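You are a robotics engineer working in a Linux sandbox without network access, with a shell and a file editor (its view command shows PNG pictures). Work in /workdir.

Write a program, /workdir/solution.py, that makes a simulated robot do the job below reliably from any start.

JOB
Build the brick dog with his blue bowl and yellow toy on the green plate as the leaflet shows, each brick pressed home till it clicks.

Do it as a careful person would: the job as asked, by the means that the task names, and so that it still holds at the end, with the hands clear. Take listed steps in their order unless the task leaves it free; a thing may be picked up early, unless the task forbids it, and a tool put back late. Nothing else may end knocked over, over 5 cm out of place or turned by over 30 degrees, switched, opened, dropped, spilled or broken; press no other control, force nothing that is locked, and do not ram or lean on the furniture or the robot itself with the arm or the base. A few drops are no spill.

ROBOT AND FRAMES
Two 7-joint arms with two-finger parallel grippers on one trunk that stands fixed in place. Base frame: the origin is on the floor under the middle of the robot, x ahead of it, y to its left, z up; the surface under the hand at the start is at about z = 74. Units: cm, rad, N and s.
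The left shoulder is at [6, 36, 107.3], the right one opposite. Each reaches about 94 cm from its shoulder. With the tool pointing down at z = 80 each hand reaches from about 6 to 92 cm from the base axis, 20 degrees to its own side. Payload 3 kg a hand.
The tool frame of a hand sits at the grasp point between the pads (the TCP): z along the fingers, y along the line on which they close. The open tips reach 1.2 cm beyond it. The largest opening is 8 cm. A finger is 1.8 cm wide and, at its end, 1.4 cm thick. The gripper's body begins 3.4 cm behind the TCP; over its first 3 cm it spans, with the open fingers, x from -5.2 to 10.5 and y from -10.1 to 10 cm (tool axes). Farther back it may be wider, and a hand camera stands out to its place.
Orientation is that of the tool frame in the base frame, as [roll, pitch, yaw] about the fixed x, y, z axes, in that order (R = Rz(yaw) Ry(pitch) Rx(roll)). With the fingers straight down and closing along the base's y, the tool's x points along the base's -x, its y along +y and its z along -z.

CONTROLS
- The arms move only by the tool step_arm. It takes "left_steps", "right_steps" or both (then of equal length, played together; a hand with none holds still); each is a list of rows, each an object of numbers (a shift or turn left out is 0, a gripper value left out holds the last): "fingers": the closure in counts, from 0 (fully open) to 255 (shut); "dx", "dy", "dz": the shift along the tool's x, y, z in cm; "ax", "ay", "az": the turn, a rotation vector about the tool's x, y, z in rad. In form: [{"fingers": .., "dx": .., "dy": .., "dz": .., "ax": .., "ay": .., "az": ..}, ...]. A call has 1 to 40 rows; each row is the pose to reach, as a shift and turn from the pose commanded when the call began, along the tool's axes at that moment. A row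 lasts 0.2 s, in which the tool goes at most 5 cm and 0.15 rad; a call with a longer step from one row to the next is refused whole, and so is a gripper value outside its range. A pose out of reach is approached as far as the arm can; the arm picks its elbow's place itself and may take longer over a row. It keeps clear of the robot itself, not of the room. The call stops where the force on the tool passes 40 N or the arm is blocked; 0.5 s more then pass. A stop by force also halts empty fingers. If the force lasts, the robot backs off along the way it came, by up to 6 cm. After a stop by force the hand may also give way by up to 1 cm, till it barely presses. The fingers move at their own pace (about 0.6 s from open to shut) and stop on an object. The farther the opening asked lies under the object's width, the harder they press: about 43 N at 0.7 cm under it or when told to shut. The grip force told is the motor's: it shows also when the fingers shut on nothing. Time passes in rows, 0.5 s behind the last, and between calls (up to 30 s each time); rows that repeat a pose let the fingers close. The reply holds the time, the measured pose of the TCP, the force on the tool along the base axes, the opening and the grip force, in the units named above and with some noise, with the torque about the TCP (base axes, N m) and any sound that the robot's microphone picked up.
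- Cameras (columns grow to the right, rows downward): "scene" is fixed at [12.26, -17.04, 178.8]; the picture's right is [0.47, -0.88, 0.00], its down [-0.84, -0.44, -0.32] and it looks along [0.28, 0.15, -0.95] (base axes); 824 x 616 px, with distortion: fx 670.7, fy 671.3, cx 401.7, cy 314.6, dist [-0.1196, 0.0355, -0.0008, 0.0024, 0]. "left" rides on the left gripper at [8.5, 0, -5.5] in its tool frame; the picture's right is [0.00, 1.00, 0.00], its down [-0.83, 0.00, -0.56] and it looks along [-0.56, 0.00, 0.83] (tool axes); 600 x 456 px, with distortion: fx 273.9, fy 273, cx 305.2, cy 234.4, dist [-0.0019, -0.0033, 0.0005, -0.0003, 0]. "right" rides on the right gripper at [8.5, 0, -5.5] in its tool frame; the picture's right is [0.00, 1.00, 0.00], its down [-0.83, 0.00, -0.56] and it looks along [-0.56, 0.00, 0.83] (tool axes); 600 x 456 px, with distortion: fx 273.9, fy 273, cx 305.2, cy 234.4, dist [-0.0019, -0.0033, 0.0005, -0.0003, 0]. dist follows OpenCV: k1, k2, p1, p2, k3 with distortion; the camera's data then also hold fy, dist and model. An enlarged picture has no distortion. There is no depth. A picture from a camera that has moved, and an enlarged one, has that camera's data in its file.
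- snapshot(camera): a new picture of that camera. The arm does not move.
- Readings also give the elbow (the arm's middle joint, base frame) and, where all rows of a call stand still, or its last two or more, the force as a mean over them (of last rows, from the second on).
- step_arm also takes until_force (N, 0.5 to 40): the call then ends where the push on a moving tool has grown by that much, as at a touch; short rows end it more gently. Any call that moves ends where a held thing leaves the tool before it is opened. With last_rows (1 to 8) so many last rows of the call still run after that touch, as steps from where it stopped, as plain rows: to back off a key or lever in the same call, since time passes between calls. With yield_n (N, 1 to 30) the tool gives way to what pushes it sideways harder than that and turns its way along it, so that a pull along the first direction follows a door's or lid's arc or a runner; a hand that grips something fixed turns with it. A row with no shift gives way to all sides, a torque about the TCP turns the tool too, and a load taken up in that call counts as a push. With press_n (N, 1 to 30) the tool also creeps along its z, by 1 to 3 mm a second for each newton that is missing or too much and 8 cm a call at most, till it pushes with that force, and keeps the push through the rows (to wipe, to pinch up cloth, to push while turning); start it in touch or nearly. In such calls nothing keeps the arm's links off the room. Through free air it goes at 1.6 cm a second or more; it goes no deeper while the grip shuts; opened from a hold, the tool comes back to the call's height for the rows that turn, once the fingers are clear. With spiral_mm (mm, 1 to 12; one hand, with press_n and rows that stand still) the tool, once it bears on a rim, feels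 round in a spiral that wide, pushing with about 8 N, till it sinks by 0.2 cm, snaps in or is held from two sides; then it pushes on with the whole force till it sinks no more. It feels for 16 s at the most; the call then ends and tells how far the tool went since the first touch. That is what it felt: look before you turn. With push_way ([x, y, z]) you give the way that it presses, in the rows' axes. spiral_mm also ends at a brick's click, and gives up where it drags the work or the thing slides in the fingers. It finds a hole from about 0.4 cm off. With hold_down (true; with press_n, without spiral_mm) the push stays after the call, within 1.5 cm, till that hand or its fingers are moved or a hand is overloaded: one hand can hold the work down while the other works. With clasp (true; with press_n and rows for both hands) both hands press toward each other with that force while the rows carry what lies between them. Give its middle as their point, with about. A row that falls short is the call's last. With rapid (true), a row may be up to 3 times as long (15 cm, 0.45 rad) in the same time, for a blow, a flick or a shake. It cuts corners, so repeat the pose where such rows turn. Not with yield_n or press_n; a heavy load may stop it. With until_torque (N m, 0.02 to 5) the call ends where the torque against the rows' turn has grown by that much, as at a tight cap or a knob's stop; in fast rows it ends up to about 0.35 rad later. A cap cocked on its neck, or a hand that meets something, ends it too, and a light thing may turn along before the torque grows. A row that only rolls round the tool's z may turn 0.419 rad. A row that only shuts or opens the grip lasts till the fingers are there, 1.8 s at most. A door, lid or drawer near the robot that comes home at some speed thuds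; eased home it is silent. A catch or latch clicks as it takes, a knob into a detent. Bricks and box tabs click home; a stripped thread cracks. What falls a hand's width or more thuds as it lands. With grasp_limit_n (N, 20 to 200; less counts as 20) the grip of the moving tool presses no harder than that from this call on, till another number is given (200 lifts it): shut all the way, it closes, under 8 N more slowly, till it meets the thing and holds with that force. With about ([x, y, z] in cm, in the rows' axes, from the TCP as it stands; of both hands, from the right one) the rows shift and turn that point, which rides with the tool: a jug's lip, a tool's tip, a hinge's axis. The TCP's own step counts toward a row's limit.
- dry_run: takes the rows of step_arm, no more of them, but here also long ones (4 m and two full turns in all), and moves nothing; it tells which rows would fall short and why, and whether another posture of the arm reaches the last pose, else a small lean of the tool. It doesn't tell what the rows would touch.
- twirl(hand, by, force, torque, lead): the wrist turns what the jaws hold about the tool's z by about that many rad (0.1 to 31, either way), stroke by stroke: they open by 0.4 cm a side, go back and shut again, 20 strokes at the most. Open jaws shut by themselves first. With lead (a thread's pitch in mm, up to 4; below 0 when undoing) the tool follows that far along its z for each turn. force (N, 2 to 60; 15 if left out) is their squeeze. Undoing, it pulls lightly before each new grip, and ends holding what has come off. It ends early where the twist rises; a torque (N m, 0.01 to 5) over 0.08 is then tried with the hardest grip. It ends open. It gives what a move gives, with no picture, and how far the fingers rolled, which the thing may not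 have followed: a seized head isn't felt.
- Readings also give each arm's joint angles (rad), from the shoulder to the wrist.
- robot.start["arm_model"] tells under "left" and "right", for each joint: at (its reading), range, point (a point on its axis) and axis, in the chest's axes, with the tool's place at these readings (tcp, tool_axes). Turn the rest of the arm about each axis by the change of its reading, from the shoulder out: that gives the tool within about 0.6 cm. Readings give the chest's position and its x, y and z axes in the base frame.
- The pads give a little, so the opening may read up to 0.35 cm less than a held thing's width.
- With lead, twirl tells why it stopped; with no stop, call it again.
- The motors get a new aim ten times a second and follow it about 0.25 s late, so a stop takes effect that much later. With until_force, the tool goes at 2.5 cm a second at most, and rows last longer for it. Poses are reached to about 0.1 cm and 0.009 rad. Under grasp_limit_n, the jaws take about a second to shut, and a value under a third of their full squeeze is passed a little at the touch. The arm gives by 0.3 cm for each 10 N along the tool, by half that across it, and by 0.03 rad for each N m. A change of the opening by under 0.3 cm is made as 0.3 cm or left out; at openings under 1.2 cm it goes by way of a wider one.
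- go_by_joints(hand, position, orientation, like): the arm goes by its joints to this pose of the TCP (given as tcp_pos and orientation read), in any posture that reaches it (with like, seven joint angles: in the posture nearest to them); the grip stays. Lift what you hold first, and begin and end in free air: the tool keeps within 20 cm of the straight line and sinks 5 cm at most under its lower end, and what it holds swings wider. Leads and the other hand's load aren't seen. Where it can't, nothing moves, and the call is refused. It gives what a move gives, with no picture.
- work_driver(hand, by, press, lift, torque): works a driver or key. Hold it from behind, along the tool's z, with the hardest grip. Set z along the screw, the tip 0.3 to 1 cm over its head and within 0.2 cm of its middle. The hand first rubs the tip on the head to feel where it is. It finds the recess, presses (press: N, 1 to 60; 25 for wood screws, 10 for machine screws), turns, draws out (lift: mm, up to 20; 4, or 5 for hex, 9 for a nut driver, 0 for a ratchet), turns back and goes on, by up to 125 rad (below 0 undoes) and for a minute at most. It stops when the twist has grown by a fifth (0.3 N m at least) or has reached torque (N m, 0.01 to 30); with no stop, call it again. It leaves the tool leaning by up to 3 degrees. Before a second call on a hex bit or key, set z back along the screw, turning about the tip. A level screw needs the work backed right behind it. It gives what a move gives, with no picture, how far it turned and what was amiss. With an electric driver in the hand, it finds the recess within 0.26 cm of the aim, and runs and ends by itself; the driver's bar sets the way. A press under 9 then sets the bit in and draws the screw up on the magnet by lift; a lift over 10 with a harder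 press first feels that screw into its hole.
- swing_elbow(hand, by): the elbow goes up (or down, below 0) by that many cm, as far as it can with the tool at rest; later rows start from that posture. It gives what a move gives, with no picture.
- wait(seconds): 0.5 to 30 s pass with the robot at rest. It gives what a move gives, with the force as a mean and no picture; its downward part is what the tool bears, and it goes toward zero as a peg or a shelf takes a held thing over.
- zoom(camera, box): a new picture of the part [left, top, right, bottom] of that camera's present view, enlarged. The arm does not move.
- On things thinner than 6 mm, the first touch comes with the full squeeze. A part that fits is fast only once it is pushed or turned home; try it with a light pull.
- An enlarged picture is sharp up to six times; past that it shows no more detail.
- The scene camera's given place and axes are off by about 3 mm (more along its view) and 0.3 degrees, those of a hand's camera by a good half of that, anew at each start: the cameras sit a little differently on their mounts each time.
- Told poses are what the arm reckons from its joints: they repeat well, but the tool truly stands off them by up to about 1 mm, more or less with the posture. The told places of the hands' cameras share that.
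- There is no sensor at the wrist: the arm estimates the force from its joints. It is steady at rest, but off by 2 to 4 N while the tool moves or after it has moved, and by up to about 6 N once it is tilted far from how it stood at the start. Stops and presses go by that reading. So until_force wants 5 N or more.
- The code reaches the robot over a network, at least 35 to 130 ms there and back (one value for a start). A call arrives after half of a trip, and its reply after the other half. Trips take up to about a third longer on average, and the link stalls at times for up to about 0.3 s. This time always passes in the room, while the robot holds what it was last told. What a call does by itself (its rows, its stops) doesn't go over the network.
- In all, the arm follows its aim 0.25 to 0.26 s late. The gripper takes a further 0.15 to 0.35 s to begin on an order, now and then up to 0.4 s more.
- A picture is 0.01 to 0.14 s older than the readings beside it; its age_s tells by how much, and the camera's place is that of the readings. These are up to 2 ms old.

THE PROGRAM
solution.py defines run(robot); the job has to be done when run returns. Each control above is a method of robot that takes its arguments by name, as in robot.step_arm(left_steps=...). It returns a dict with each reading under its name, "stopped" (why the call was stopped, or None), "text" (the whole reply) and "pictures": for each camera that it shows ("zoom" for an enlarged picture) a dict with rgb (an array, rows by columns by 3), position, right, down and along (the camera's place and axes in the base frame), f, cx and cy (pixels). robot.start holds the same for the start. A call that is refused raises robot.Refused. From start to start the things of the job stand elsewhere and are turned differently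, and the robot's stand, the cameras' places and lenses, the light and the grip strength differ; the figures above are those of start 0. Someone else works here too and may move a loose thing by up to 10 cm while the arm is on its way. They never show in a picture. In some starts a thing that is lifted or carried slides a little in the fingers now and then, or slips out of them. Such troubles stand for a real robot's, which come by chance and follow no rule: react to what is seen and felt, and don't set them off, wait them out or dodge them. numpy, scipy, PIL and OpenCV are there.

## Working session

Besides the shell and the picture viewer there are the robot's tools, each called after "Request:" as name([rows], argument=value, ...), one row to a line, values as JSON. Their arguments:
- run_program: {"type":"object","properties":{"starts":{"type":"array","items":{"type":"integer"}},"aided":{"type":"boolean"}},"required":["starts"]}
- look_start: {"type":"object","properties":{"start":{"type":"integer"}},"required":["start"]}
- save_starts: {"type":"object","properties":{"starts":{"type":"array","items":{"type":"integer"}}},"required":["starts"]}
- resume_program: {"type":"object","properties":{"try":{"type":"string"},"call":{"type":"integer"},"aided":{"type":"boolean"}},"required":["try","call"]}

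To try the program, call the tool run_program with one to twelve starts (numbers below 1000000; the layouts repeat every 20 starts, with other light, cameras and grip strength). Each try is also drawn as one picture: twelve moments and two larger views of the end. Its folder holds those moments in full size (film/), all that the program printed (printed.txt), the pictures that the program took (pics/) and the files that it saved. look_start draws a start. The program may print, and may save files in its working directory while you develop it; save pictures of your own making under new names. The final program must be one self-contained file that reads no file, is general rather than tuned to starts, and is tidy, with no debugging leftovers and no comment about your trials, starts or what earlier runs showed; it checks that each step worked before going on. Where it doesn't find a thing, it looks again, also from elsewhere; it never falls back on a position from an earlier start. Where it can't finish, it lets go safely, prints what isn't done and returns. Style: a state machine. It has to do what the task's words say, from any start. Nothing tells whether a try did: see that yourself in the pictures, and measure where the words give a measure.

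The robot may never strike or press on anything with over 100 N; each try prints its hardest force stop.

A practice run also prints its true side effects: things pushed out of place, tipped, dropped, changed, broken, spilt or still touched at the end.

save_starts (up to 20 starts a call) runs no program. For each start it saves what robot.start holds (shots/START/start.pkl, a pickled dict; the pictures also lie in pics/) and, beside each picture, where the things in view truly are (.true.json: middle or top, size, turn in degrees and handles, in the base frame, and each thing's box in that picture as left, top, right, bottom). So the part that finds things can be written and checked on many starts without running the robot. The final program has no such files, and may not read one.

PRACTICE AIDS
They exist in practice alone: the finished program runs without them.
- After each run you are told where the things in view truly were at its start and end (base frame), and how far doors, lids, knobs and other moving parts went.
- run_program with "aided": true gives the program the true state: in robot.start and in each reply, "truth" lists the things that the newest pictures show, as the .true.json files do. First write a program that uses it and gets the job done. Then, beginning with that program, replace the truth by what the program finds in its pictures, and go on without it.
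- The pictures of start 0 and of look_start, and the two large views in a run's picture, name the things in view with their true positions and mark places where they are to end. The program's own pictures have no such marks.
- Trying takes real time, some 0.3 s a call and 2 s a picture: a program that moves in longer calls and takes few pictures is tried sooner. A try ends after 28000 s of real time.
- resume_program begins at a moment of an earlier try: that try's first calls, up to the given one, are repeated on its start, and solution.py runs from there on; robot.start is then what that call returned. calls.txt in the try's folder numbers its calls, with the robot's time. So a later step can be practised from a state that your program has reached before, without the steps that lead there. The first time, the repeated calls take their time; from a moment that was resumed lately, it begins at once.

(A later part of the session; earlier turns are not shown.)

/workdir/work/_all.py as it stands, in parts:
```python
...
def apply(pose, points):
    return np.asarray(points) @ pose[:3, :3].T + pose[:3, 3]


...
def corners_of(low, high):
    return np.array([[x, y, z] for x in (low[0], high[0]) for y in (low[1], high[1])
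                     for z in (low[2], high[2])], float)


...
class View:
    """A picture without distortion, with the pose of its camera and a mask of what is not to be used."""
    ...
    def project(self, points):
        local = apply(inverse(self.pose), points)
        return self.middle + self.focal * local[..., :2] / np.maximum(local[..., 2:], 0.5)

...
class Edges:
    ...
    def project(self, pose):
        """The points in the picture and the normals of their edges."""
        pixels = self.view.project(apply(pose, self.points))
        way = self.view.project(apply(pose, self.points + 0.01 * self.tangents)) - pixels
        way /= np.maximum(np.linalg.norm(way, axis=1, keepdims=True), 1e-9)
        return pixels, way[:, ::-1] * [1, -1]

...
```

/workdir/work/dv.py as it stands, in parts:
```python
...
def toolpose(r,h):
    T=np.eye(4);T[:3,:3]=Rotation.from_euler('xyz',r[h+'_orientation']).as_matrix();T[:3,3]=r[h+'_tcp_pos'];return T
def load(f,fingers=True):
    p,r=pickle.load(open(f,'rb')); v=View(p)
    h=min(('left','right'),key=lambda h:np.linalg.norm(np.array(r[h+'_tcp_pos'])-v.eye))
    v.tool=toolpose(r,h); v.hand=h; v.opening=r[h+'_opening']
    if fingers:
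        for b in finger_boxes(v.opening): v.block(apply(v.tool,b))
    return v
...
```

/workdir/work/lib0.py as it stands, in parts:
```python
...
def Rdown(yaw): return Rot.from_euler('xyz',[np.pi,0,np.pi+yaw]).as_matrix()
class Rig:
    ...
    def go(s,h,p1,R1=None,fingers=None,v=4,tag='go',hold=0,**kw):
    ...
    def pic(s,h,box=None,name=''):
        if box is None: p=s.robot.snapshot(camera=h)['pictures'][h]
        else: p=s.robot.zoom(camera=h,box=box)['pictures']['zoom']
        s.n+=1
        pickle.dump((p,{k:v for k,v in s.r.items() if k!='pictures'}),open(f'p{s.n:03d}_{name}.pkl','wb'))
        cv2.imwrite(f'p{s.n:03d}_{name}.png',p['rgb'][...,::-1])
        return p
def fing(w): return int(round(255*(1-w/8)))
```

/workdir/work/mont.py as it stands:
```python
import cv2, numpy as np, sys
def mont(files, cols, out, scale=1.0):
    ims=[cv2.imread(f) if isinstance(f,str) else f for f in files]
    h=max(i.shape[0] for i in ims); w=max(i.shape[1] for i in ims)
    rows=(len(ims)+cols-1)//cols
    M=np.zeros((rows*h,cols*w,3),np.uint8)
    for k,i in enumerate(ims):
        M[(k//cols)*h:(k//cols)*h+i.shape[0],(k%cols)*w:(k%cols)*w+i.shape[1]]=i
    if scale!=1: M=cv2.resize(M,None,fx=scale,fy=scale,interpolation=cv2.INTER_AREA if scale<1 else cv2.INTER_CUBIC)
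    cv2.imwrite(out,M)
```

View /workdir/work/m0.png

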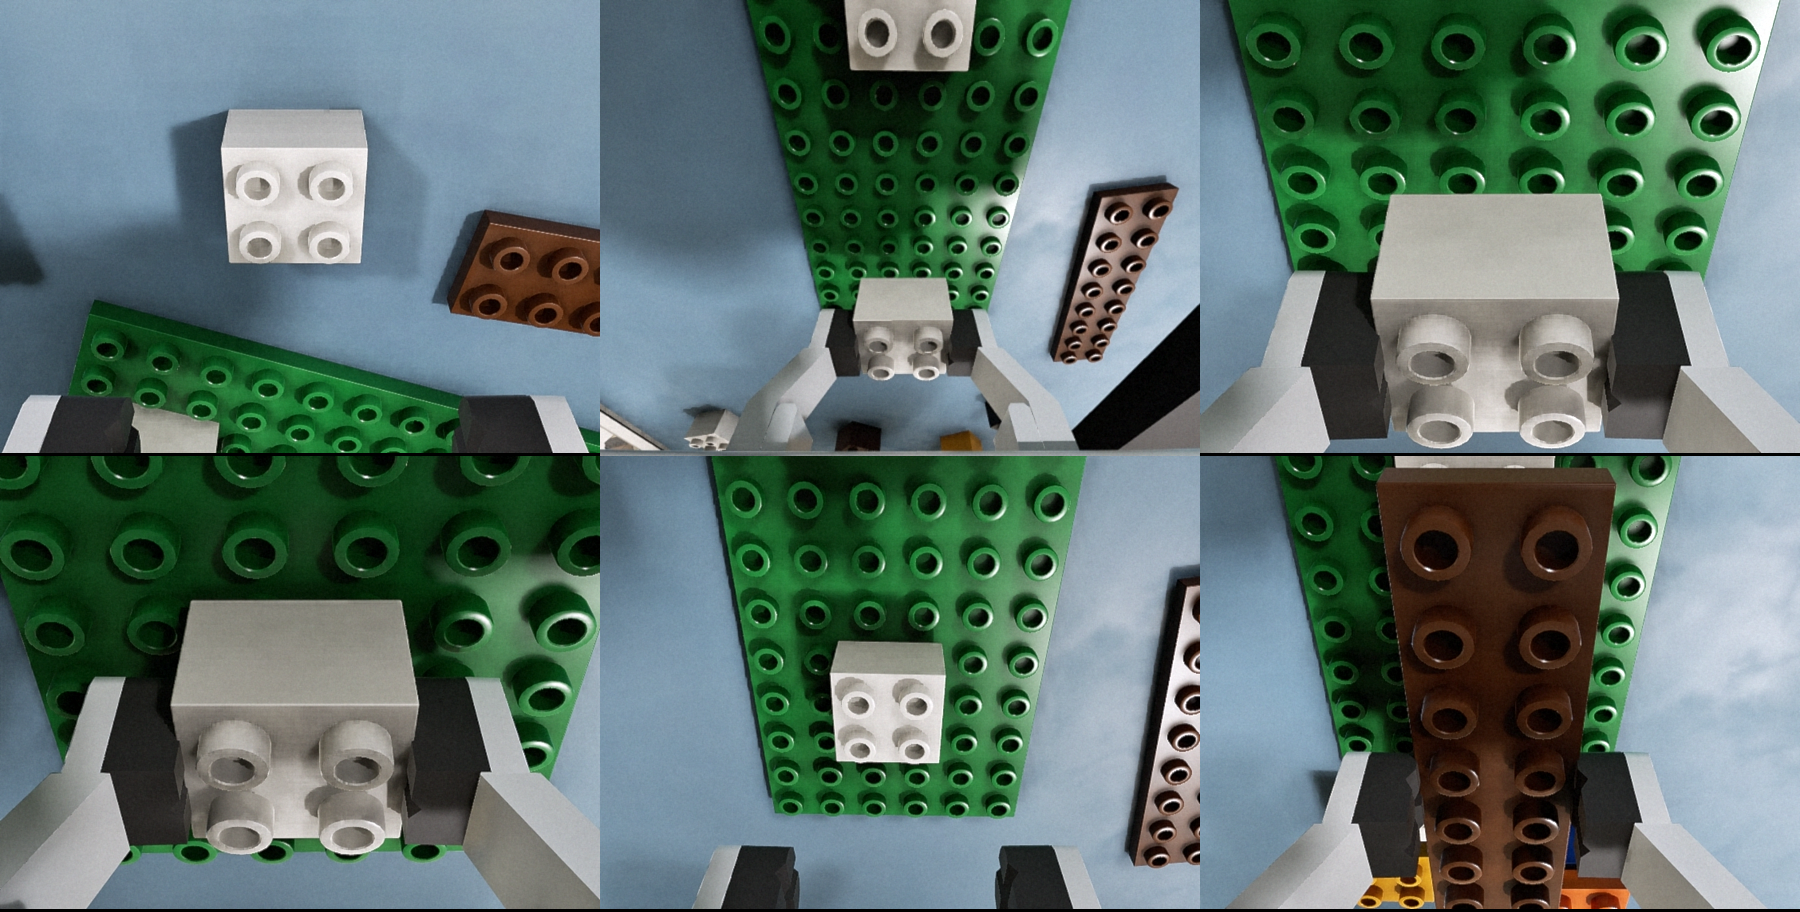

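```bash
cd /workdir; cp work/lib0.py solution.py; cat >> solution.py <<'E'
def run(robot):
    g=Rig(robot)
    g.show=lambda *a:None
    g.go('left',[45,25,112],Rdown(0),fingers=fing(5))
    Rr=Rot.from_rotvec([np.radians(56),0,0]).as_matrix()@Rdown(np.pi/2)
    g.go('right',[45,-22,112],Rdown(np.pi/2))
    g.go('right',[45,-8,122],Rr)
    for yaw in (0,-np.pi/2,-2.4):
        g.go('left',[45,25,110],Rdown(yaw))
        g.pic('right',[150,110,450,338],'side')
    g.go('left',[45,25,110],Rdown(-np.pi/2))
    g.go('left',[45,22,112],Rot.from_rotvec([-np.radians(70),0,0]).as_matrix()@Rdown(-np.pi/2))
    g.pic('right',[150,110,450,338],'under')
    print(g.r['left_orientation'],g.r['right_orientation'])
    print(robot.start['arm_model']['left'])
E
```

```text
(no output)
```

Request:
run_program(starts=[0])

```text
start 0: the program ran to its end; ended at 18 s after 12 calls; force stops 0; side effects: none; picture: runs/008_start0/film.png
truly, at the start (base frame, cm): green base plate middle [41.6, -19.8, 74.5], turned 94.0 degrees; white two-by-two brick middle [30.9, -26.1, 75.2], turned 114.0 degrees; white two-by-two brick middle [56.5, 4.5, 75.2], turned -66.0 degrees; blue two-by-two brick middle [35.7, -35.5, 75.2], turned -54.0 degrees; yellow two-by-two brick middle [33.8, 7.5, 75.2], turned 35.0 degrees; brown two-by-eight building plate middle [30.3, -14.6, 74.5], turned -77.0 degrees; orange two-by-two building plate middle [46.5, 36.8, 74.5], turned -29.0 degrees; brown two-by-four brick middle [52.7, -41.0, 75.2], turned -22.0 degrees; white two-by-two brick middle [51.1, -16.7, 75.2], turned 38.0 degrees; brown two-by-two brick middle [51.8, 28.8, 75.2], turned -171.0 degrees; black two-by-two building plate middle [30.4, 38.4, 74.5], turned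 -2.0 degrees; red two-by-two building plate middle [69.3, -21.3, 74.5], turned -107.0 degrees; brown one-by-two brick middle [36.9, 15.8, 75.2], turned 15.0 degrees; beige two-by-three brick middle [55.3, 12.1, 75.2], turned 47.0 degrees; white one-by-two building plate middle [63.8, -30.5, 74.5], turned 99.0 degrees; black one-by-two building plate middle [56.4, 21.2, 74.5], turned 36.0 degrees
truly, at the end (base frame, cm): green base plate middle [41.6, -19.8, 74.5], turned 94.0 degrees; white two-by-two brick middle [30.9, -26.1, 75.2], turned 114.0 degrees; white two-by-two brick middle [56.5, 4.5, 75.2], turned -66.0 degrees; blue two-by-two brick middle [35.7, -35.5, 75.2], turned -54.0 degrees; yellow two-by-two brick middle [33.8, 7.5, 75.2], turned 35.0 degrees; brown two-by-eight building plate middle [30.3, -14.6, 74.5], turned -77.0 degrees; orange two-by-two building plate middle [46.5, 36.8, 74.5], turned -29.0 degrees; white two-by-two brick middle [51.1, -16.7, 75.2], turned 38.0 degrees; brown two-by-two brick middle [51.8, 28.8, 75.2], turned -171.0 degrees; black two-by-two building plate middle [30.4, 38.4, 74.5], turned -2.0 degrees; red two-by-two building plate middle [69.3, -21.3, 74.5], turned -107.0 degrees; brown one-by-two brick middle [36.9, 15.8, 75.2], turned 15.0 degrees; beige two-by-three brick middle [55.3, 12.1, 75.2], turned 47.0 degrees; black one-by-two building plate middle [56.4, 21.2, 74.5], turned 36.0 degrees; brown two-by-two brick middle [44.1, 6.1, 75.2], turned 61.0 degrees; black one-by-two brick middle [31.8, -1.5, 75.2], turned 60.0 degrees
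[3.142, 1.213, 1.567] [-3.138, 0.978, -1.566]
{'at': [0.20455, 0.35238, 0.11467, 1.81724, -0.04747, 0.97512, 0.33982], 'range': [[-2.86234, 2.86234], [-1.72788, 1.72788], [-2.86234, 2.86234], [0.10472, 3.03687], [-2.86234, 2.86234], [-0.57596, 3.12414], [-3.64774, 2.07694]], 'point': [[6.0, 36.0, 0.0], [6.0, 36.0, 0.0], [16.68, 33.78, 29.66], [24.02, 31.3, 26.83], [58.48, 19.56, 12.09], [58.48, 19.56, 12.09], [66.78, 16.63, 1.39]], 'axis': [[0.0, 0.0, -1.0], [0.2032, 0.9791, 0.0], [-0.3379, 0.0701, -0.9386], [0.307, 0.9509, -0.0395], [-0.7804, 0.2753, 0.5614], [0.3325, 0.9431, -0.0003], [0.0004, 0.0001, 1.0]], 'slides': [False, False, False, False, False, False, False], 'tcp': [66.77, 16.63, -8.61], 'tool_axes': [[-1.0, -0.0008, 0.0004], [-0.0008, 1.0, -0.0001], [-0.0004, -0.0001, -1.0]]}
```

```bash
cd /workdir/work; cat > t4.py <<'E'
from dv import *
ims=[]
for f in sorted(glob.glob('../runs/008_start0/p*.pkl')):
    p,r=pickle.load(open(f,'rb')); v=View(p); T=toolpose(r,'left')
    im=(255*(v.rgb[...,::-1]/255.)**.7).astype(np.uint8)
    for lo,hi,col in (((-5.2,-10.1,-6.4),(10.5,10.1,-3.4),(0,0,255)),((-3.3,-10.1,-10),(3.3,10.1,-3.4),(0,255,0))):
        c=corners_of(lo,hi);px=v.project(apply(T,c))
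        for i in range(8):
            for j in range(i):
                if (np.abs(c[i]-c[j])>0).sum()==1: cv2.line(im,tuple(np.int32(px[i])),tuple(np.int32(px[j])),col,1,cv2.LINE_AA)
    ims.append(im)
mont(ims,2,'m0.png',1.2)
E
python t4.py
```

```text
(no output)
```

View /workdir/work/m0.png

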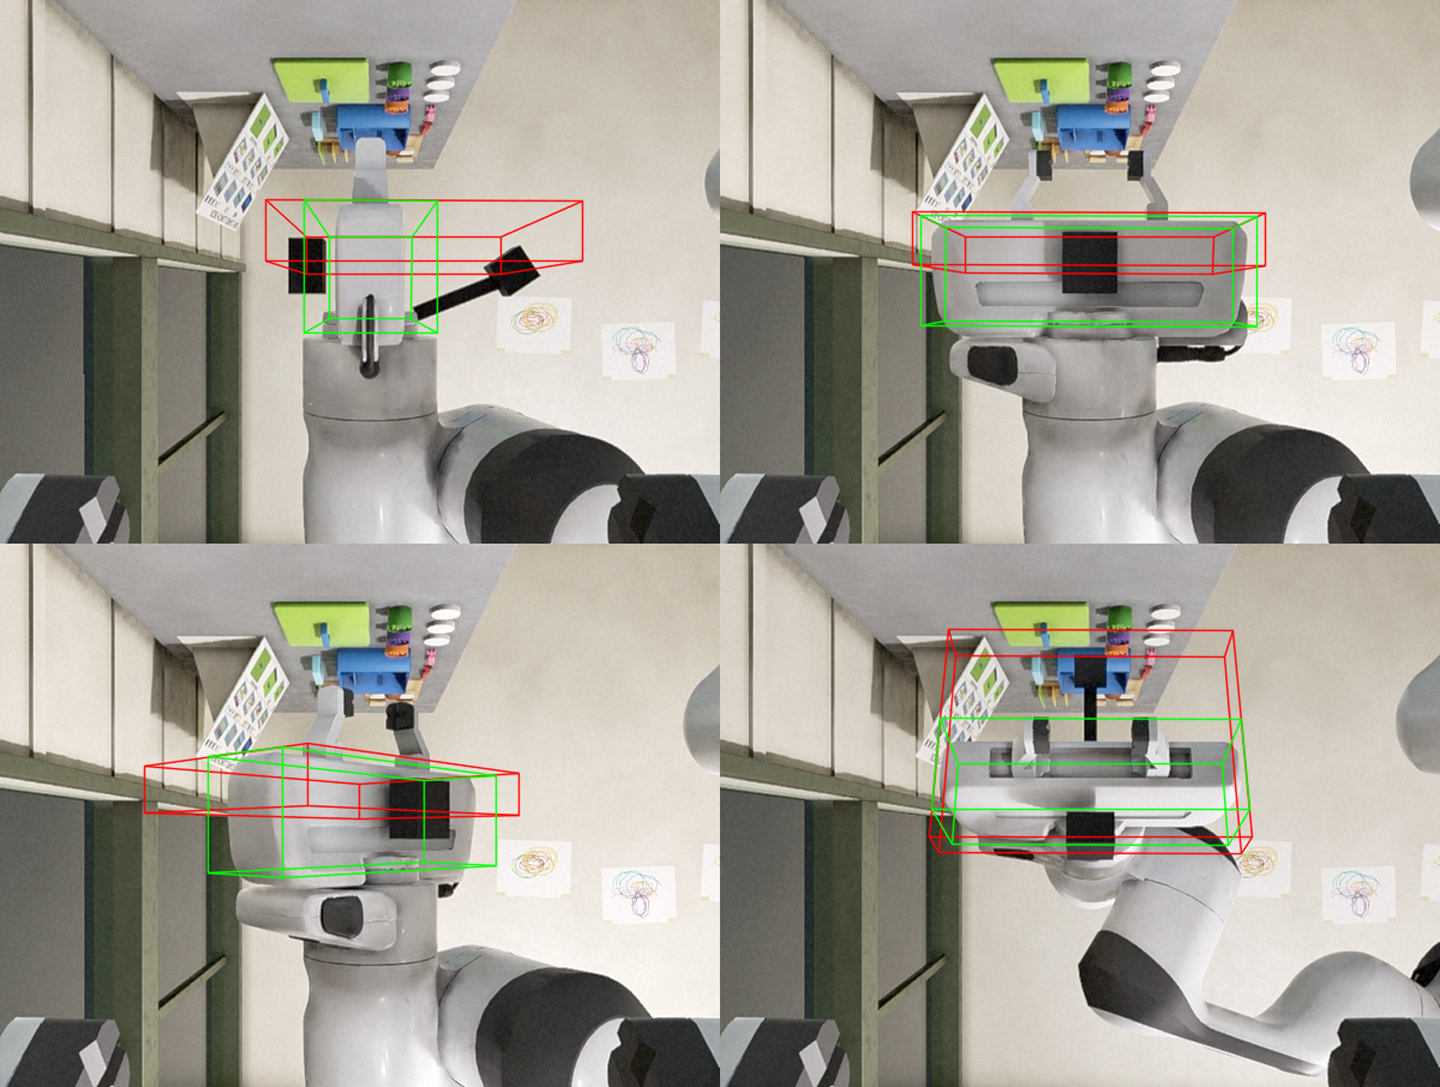

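```bash
cd /workdir
cp work/lib0.py solution.py; cat >> solution.py <<'E'
np.set_printoptions(precision=1,suppress=True,linewidth=200)
def T_of(p,R):
    T=np.eye(4);T[:3,:3]=R;T[:3,3]=p;return T
class Arm:
    def __init__(s,robot,h):
        s.robot=robot;s.h=h;s.r=robot.start;s.C=s.meas()
    def meas(s): return T_of(s.r[s.h+'_tcp_pos'],Rot.from_euler('xyz',s.r[s.h+'_orientation']).as_matrix())
    def rows(s,Ts,**kw):
        out=[]
        for T in Ts:
            D=np.linalg.inv(s.C)@T
            out.append(dict(zip(['dx','dy','dz','ax','ay','az'],map(float,np.r_[D[:3,3],Rot.from_matrix(D[:3,:3]).as_rotvec()]))))
        s.r=s.robot.step_arm(**{s.h+'_steps':out},**kw);s.C=Ts[-1]
        return s.err()
    def err(s):
        M=s.meas();return np.r_[(M[:3,3]-s.C[:3,3])*10,Rot.from_matrix(M[:3,:3]@s.C[:3,:3].T).as_rotvec()*1000]
    def line(s,T,v,hold=0):
        d=T[:3,3]-s.C[:3,3];w=Rot.from_matrix(s.C[:3,:3].T@T[:3,:3]).as_rotvec()
        n=int(max(1,np.ceil(np.linalg.norm(d)/v),np.ceil(np.linalg.norm(w)/.13)))
        return [T_of(s.C[:3,3]+d*k/n,s.C[:3,:3]@Rot.from_rotvec(w*k/n).as_matrix()) for k in range(1,n+1)]+[T]*hold
    def wait(s,t): s.r=s.robot.wait(seconds=t);return s.err()
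def run(robot):
    L=Arm(robot,'left');L.rows(L.line(T_of([38,50,106],Rdown(0)),4))
    a=Arm(robot,'right')
    for x,y,yaw in ((42,-20,1.5),(58,-25,0.3),(48,-3,2.2)):
        P=lambda z,dx=0,dy=0:T_of([x+dx,y+dy,z],Rdown(yaw))
        print('---',x,y)
        print('far   ',a.rows(a.line(P(92),4)));print('wait  ',a.wait(1))
        for rep in range(2):
            print('fast  ',a.rows(a.line(P(86,.3*rep),3)))
            print('slow  ',a.rows(a.line(P(84),.5)))
            print('wait  ',a.wait(1));print('wait  ',a.wait(2))
            print('slower',a.rows(a.line(P(83.5),.15)))
            print('slower',a.rows(a.line(P(83.2),.1)))
            print('corr  ',a.rows(a.line(P(83.0,.05,.05),.1)))
            print('slower',a.rows(a.line(P(82.8,.05,.05),.1)))
            print('dither',a.rows([P(82.8+d) for d in (.4,-.3,.22,-.16,.1,-.06,.03,0)]))
            print('up    ',a.rows(a.line(P(92),4)))
E
```

```text
(no output)
```

Request:
run_program(starts=[0])

```text
start 0: the program ran to its end; ended at 107 s after 67 calls; force stops 0; side effects: none; picture: runs/009_start0/film.png
truly, at the start (base frame, cm): green base plate middle [41.6, -19.8, 74.5], turned 94.0 degrees; white two-by-two brick middle [30.9, -26.1, 75.2], turned 114.0 degrees; white two-by-two brick middle [56.5, 4.5, 75.2], turned -66.0 degrees; blue two-by-two brick middle [35.7, -35.5, 75.2], turned -54.0 degrees; yellow two-by-two brick middle [33.8, 7.5, 75.2], turned 35.0 degrees; brown two-by-eight building plate middle [30.3, -14.6, 74.5], turned -77.0 degrees; orange two-by-two building plate middle [46.5, 36.8, 74.5], turned -29.0 degrees; brown two-by-four brick middle [52.7, -41.0, 75.2], turned -22.0 degrees; white two-by-two brick middle [51.1, -16.7, 75.2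], turned 38.0 degrees; brown two-by-two brick middle [51.8, 28.8, 75.2], turned -171.0 degrees; black two-by-two building plate middle [30.4, 38.4, 74.5], turned -2.0 degrees; red two-by-two building plate middle [69.3, -21.3, 74.5], turned -107.0 degrees; brown one-by-two brick middle [36.9, 15.8, 75.2], turned 15.0 degrees; beige two-by-three brick middle [55.3, 12.1, 75.2], turned 47.0 degrees; white one-by-two building plate middle [63.8, -30.5, 74.5], turned 99.0 degrees; black one-by-two building plate middle [56.4, 21.2, 74.5], turned 36.0 degrees
truly, at the end (base frame, cm): green base plate middle [41.6, -19.8, 74.5], turned 94.0 degrees; white two-by-two brick middle [30.9, -26.1, 75.2], turned 114.0 degrees; white two-by-two brick middle [56.5, 4.5, 75.2], turned -66.0 degrees; yellow two-by-two brick middle [33.8, 7.5, 75.2], turned 35.0 degrees; brown two-by-eight building plate middle [30.3, -14.6, 74.5], turned -77.0 degrees; orange two-by-two building plate middle [46.5, 36.8, 74.5], turned -29.0 degrees; white two-by-two brick middle [51.1, -16.7, 75.2], turned 38.0 degrees; brown two-by-two brick middle [51.8, 28.8, 75.2], turned -171.0 degrees; black two-by-two building plate middle [30.4, 38.4, 74.5], turned -2.0 degrees; red two-by-two building plate middle [69.3, -21.3, 74.5], turned -107.0 degrees; brown one-by-two brick middle [36.9, 15.8, 75.2], turned 15.0 degrees; beige two-by-three brick middle [55.3, 12.1, 75.2], turned 47.0 degrees; white one-by-two building plate middle [63.8, -30.5, 74.5], turned 99.0 degrees; black one-by-two building plate middle [56.4, 21.2, 74.5], turned 36.0 degrees; brown two-by-two brick middle [44.1, 6.1, 75.2], turned 61.0 degrees; black one-by-two brick middle [31.8, -1.5, 75.2], turned 60.0 degrees
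 -0.2 -4.  -0.1  2.6]
slow   [-0.5 -0.5  0.2 -4.  -0.1  2.6]
wait   [-0.6 -0.4  0.3 -4.  -0.1  2.6]
wait   [-0.6 -0.4  0.2 -4.  -0.1  2.6]
slower [-0.7 -0.6  0.1 -4.  -0.1  2.6]
slower [-0.7 -0.5  0.2 -4.  -0.1  2.6]
corr   [-0.2 -0.4  0.1 -4.  -0.1  2.6]
slower [-0.3 -0.4 -0.2 -4.  -0.1  2.6]
dither [-0.4 -0.3  0.2 -4.  -0.1  2.6]
up     [-0.6  0.   0.3 -2.  -0.3  2.6]
fast   [-0.8 -0.1  0.2 -4.  -0.1  2.6]
slow   [-0.4 -0.3 -0.3 -4.  -0.1  2.6]
wait   [-0.4 -0.4 -0.1 -4.  -0.1  2.6]
wait   [-0.4 -0.4 -0.1 -4.  -0.1  2.6]
slower [-0.2 -0.6  0.2 -4.  -0.1  2.6]
slower [-0.4 -0.4  0.3 -4.  -0.1  2.6]
corr   [ 0.2 -0.6  0.1 -4.  -0.1  2.6]
slower [ 0.2 -0.4  0.  -4.  -0.1  2.6]
dither [-0.4 -0.7  0.  -4.  -0.1  2.6]
up     [-0.6 -0.3 -0.1 -2.  -0.3  2.6]
--- 58 -25
far    [-1.1 -0.3  0.2  0.3  4.3 -0.4]
wait   [-1.2 -0.1  0.  -0.   2.1  5.6]
fast   [-0.5  0.   0.6 -0.   2.1  5.6]
slow   [-0.7  0.1  0.5 -0.   2.1  5.6]
wait   [-0.8  0.  -0.2 -0.   2.1  5.6]
wait   [-0.9  0.  -0.3 -0.   2.1  5.6]
slower [-0.7 -0.1 -0.1 -0.   2.1  5.6]
slower [-0.6  0.1  0.5 -0.   2.1  5.6]
corr   [-0.5 -0.3 -0.1 -0.   2.1  5.6]
slower [-0.4 -0.4  0.7 -0.   2.1  5.6]
dither [-0.7 -0.1  0.2 -0.   2.1  5.6]
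up     [-0.8 -0.4 -0.2  0.9  2.4  3.6]
fast   [-0.5  0.   0.1 -1.2  1.7  5.6]
slow   [-0.4  0.1  0.  -0.2  2.   3.6]
wait   [-0.4  0.1  0.2 -0.   2.1  5.6]
wait   [-0.4  0.1  0.2 -0.   2.1  5.6]
slower [-0.1  0.   0.6 -0.   2.1  5.6]
slower [-0.2  0.  -0.4 -0.   2.1  5.6]
corr   [-0.7 -0.4  0.8 -0.   2.1  5.6]
slower [-0.8 -0.5  0.4 -0.   2.1  5.6]
dither [-0.5 -0.2  0.2 -0.   2.1  5.6]
up     [-0.8 -0.5 -0.3  0.9  2.4  3.6]
--- 48 -3
far    [-0.2 -0.5 -0.1 -3.7  1.7  9.6]
wait   [-0.2 -0.6 -0.2 -2.1  2.9  4.6]
fast   [-0.8 -0.4  0.  -2.1  2.9  4.6]
slow   [-0.6 -0.3  0.3 -2.1  2.9  4.6]
wait   [-0.6 -0.4  0.4 -2.1  2.9  4.6]
wait   [-0.6 -0.4  0.4 -2.1  2.9  4.6]
slower [-0.4 -0.2  0.1 -2.1  2.9  4.6]
slower [-0.1 -0.4  0.  -2.1  2.9  4.6]
corr   [-0.8 -0.9 -0.2 -2.1  2.9  4.6]
slower [-1.  -1.  -0.4 -2.1  2.9  4.6]
dither [-0.5 -0.4 -0.1 -2.1  2.9  4.6]
up     [-0.9 -1.  -0.3 -2.1  2.9  4.6]
fast   [-0.7 -0.5  0.4 -2.1  2.9  4.6]
slow   [-0.6 -0.3 -0.2 -2.1  2.9  4.6]
wait   [-0.5 -0.5  0.  -2.1  2.9  4.6]
wait   [-0.6 -0.5  0.  -2.1  2.9  4.6]
slower [-0.2 -0.2 -0.1 -2.1  2.9  4.6]
slower [-0.3 -0.3  0.1 -2.1  2.9  4.6]
corr   [-0.9 -1.2 -0.1 -2.1  2.9  4.6]
slower [-0.2 -0.7  0.6 -2.1  2.9  4.6]
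dither [-0.2 -0.5 -0.3 -2.1  2.9  4.6]
up     [-0.2 -0.2  0.2 -2.1  2.9  4.6]
```

```bash
cd /workdir
cut -c1-330 runs/004_start0/printed.txt | tail -22; python - <<'E'
import pickle
p,r=pickle.load(open('/workdir/runs/005_start0/p004_0pressed.pkl','rb'))
print({k:v for k,v in p.items() if k!='rgb'}, p['rgb'].shape); print(r.keys())
p,r=pickle.load(open('/workdir/runs/005_start0/p002_0overfull.pkl','rb'))
print({k:v for k,v in p.items() if k!='rgb'})
E
```

```text
go[ 51.1 -16.7  83. ] t 2.3 [51.09, -16.69, 82.97] [3.14, -0.003, -2.475] F [-0.2, -2.1, 0.7] T [0.18, -0.03, 0.12] open 4.99 0.0 None []
go[ 51.1 -16.7  83. ] t 3.1 [51.07, -16.73, 82.99] [3.14, -0.002, -2.476] F [-0.3, -1.8, 0.8] T [0.14, -0.02, 0.12] open 4.99 0.1 None []
go[ 51.1 -16.7  75.9] t 4.7 [51.13, -16.72, 75.92] [3.142, 0.005, -2.485] F [1.6, -1.7, -0.2] T [0.14, 0.39, 0.02] open 4.99 0.0 None []
go[ 51.1 -16.7  75.9] t 5.4 [51.13, -16.72, 75.93] [3.14, -0.002, -2.477] F [1.1, -1.3, -0.2] T [0.13, 0.22, 0.01] open 4.99 0.0 None []
close t 7.6 [51.13, -16.72, 75.93] [3.14, -0.002, -2.477] F [1.1, -1.3, -0.3] T [0.12, 0.22, 0.02] open 3.07 43.4 None []
go[ 51.1 -16.7  81. ] t 8.7 [51.02, -16.65, 80.94] [-3.136, 0.002, -2.478] F [1.8, 0.7, -0.8] T [-0.21, 0.31, 0.13] open 3.07 43.0 None []
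go[ 42.05 -26.18  80.  ] t 12.7 [42.08, -26.16, 80.1] [-3.14, 0.0, 1.646] F [0.4, -1.6, 0.5] T [0.27, 0.07, 0.17] open 3.07 42.3 None []
go[ 42.05 -26.18  80.  ] t 13.5 [42.1, -26.17, 79.98] [-3.14, 0.0, 1.639] F [0.3, -2.0, 1.0] T [0.2, 0.25, 0.19] open 3.07 42.9 None []
go[ 42.05 -26.18  77.4 ] t 14.8 [42.03, -26.23, 77.37] [-3.14, 0.0, 1.639] F [0.5, -1.2, 0.4] T [0.24, 0.28, 0.1] open 3.07 42.6 None []
go[ 42.05 -26.18  77.4 ] t 15.6 [42.03, -26.21, 77.39] [-3.14, 0.0, 1.639] F [0.5, -1.2, 0.2] T [0.27, 0.3, 0.1] open 3.07 43.1 None []
down t 16.8 [42.03, -26.23, 77.29] [-3.14, 0.0, 1.639] F [0.7, -0.7, 1.1] T [0.14, 0.19, 0.15] open 3.07 42.7 None []
down t 18.0 [42.02, -26.23, 77.13] [-3.14, 0.0, 1.639] F [1.0, -0.4, 1.5] T [0.16, 0.18, 0.17] open 3.07 42.3 None []
down t 19.2 [42.0, -26.22, 76.98] [-3.14, 0.0, 1.639] F [1.2, -0.2, 1.1] T [0.02, 0.24, 0.2] open 3.07 43.2 None []
down t 20.3 [42.06, -26.17, 76.9] [3.14, 0.0, 1.639] F [2.0, -0.3, 2.8] T [0.02, 0.23, 0.19] open 3.07 42.5 None []
down t 21.5 [42.07, -26.17, 76.88] [3.14, 0.0, 1.639] F [0.3, -0.8, 6.6] T [0.0, 0.29, 0.18] open 3.07 42.9 None []
down t 22.7 [42.07, -26.17, 76.85] [3.14, 0.0, 1.639] F [-0.3, -1.4, 9.3] T [0.03, 0.29, 0.18] open 3.07 43.5 None []
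down t 23.9 [42.06, -26.17, 76.69] [3.14, 0.0, 1.639] F [-0.4, -1.3, 9.7] T [0.06, 0.33, 0.21] open 3.07 42.3 None []
down t 25.0 [42.09, -26.17, 76.56] [3.14, -0.002, 1.639] F [-0.7, -1.0, 11.6] T [0.02, 0.31, 0.26] open 3.07 42.7 None ['heard: click']
down t 26.2 [42.09, -26.17, 76.56] [3.14, -0.002, 1.639] F [0.1, -0.2, 15.7] T [0.0, 0.38, 0.21] open 3.07 42.6 None []
down t 27.4 [42.09, -26.17, 76.56] [3.14, -0.002, 1.639] F [-0.7, -0.5, 18.6] T [-0.01, 0.41, 0.22] open 3.07 42.9 None []
open t 29.1 [42.07, -26.18, 76.56] [3.141, 0.0, 1.637] F [2.1, -1.2, 0.0] T [0.07, 0.31, 0.06] open 4.45 0.1 None []
up t 30.1 [41.99, -26.21, 79.94] [3.14, 0.0, 1.637] F [1.1, -0.1, 0.6] T [0.03, 0.2, 0.16] open 4.45 0.0 None []
{'position': array([ 42.44, -34.6 ,  81.97]), 'right': array([-0.9975, -0.0713, -0.0012]), 'down': array([-0.0595,  0.8237,  0.5639]), 'along': array([-0.0392,  0.5626, -0.8258]), 'f': 678.7, 'cx': 300.2, 'cy': 35.9, 'age_s': 0.1} (453, 600, 3)
dict_keys(['stopped', 'text', 't', 'left_tcp_pos', 'left_orientation', 'left_wrist_force', 'left_mean force', 'left_wrist_torque', 'left_opening', 'left_finger_force', 'left_joint angles', 'left_elbow', 'right_tcp_pos', 'right_orientation', 'right_wrist_force', 'right_mean force', 'right_wrist_torque', 'right_opening', 'right_finger_force', 'right_joint angles', 'right_elbow', "right joints allow a turn about the tool's z of", 'the right tool went since the first touch', 'chest position', 'chest axes', 'heard', 'stopped in row 3 (right hand)'])
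{'position': array([ 42.47, -34.62,  84.99]), 'right': array([-0.9977, -0.0677,  0.0031]), 'down': array([-0.0542,  0.8233,  0.5651]), 'along': array([-0.0407,  0.5637, -0.8251]), 'f': 273.9, 'cx': 305.2, 'cy': 234.4, 'fy': 273.0, 'dist': array([-0.0019, -0.0033,  0.0005, -0.0003,  0.    ]), 'model': 'radial', 'age_s': 0.104}
```

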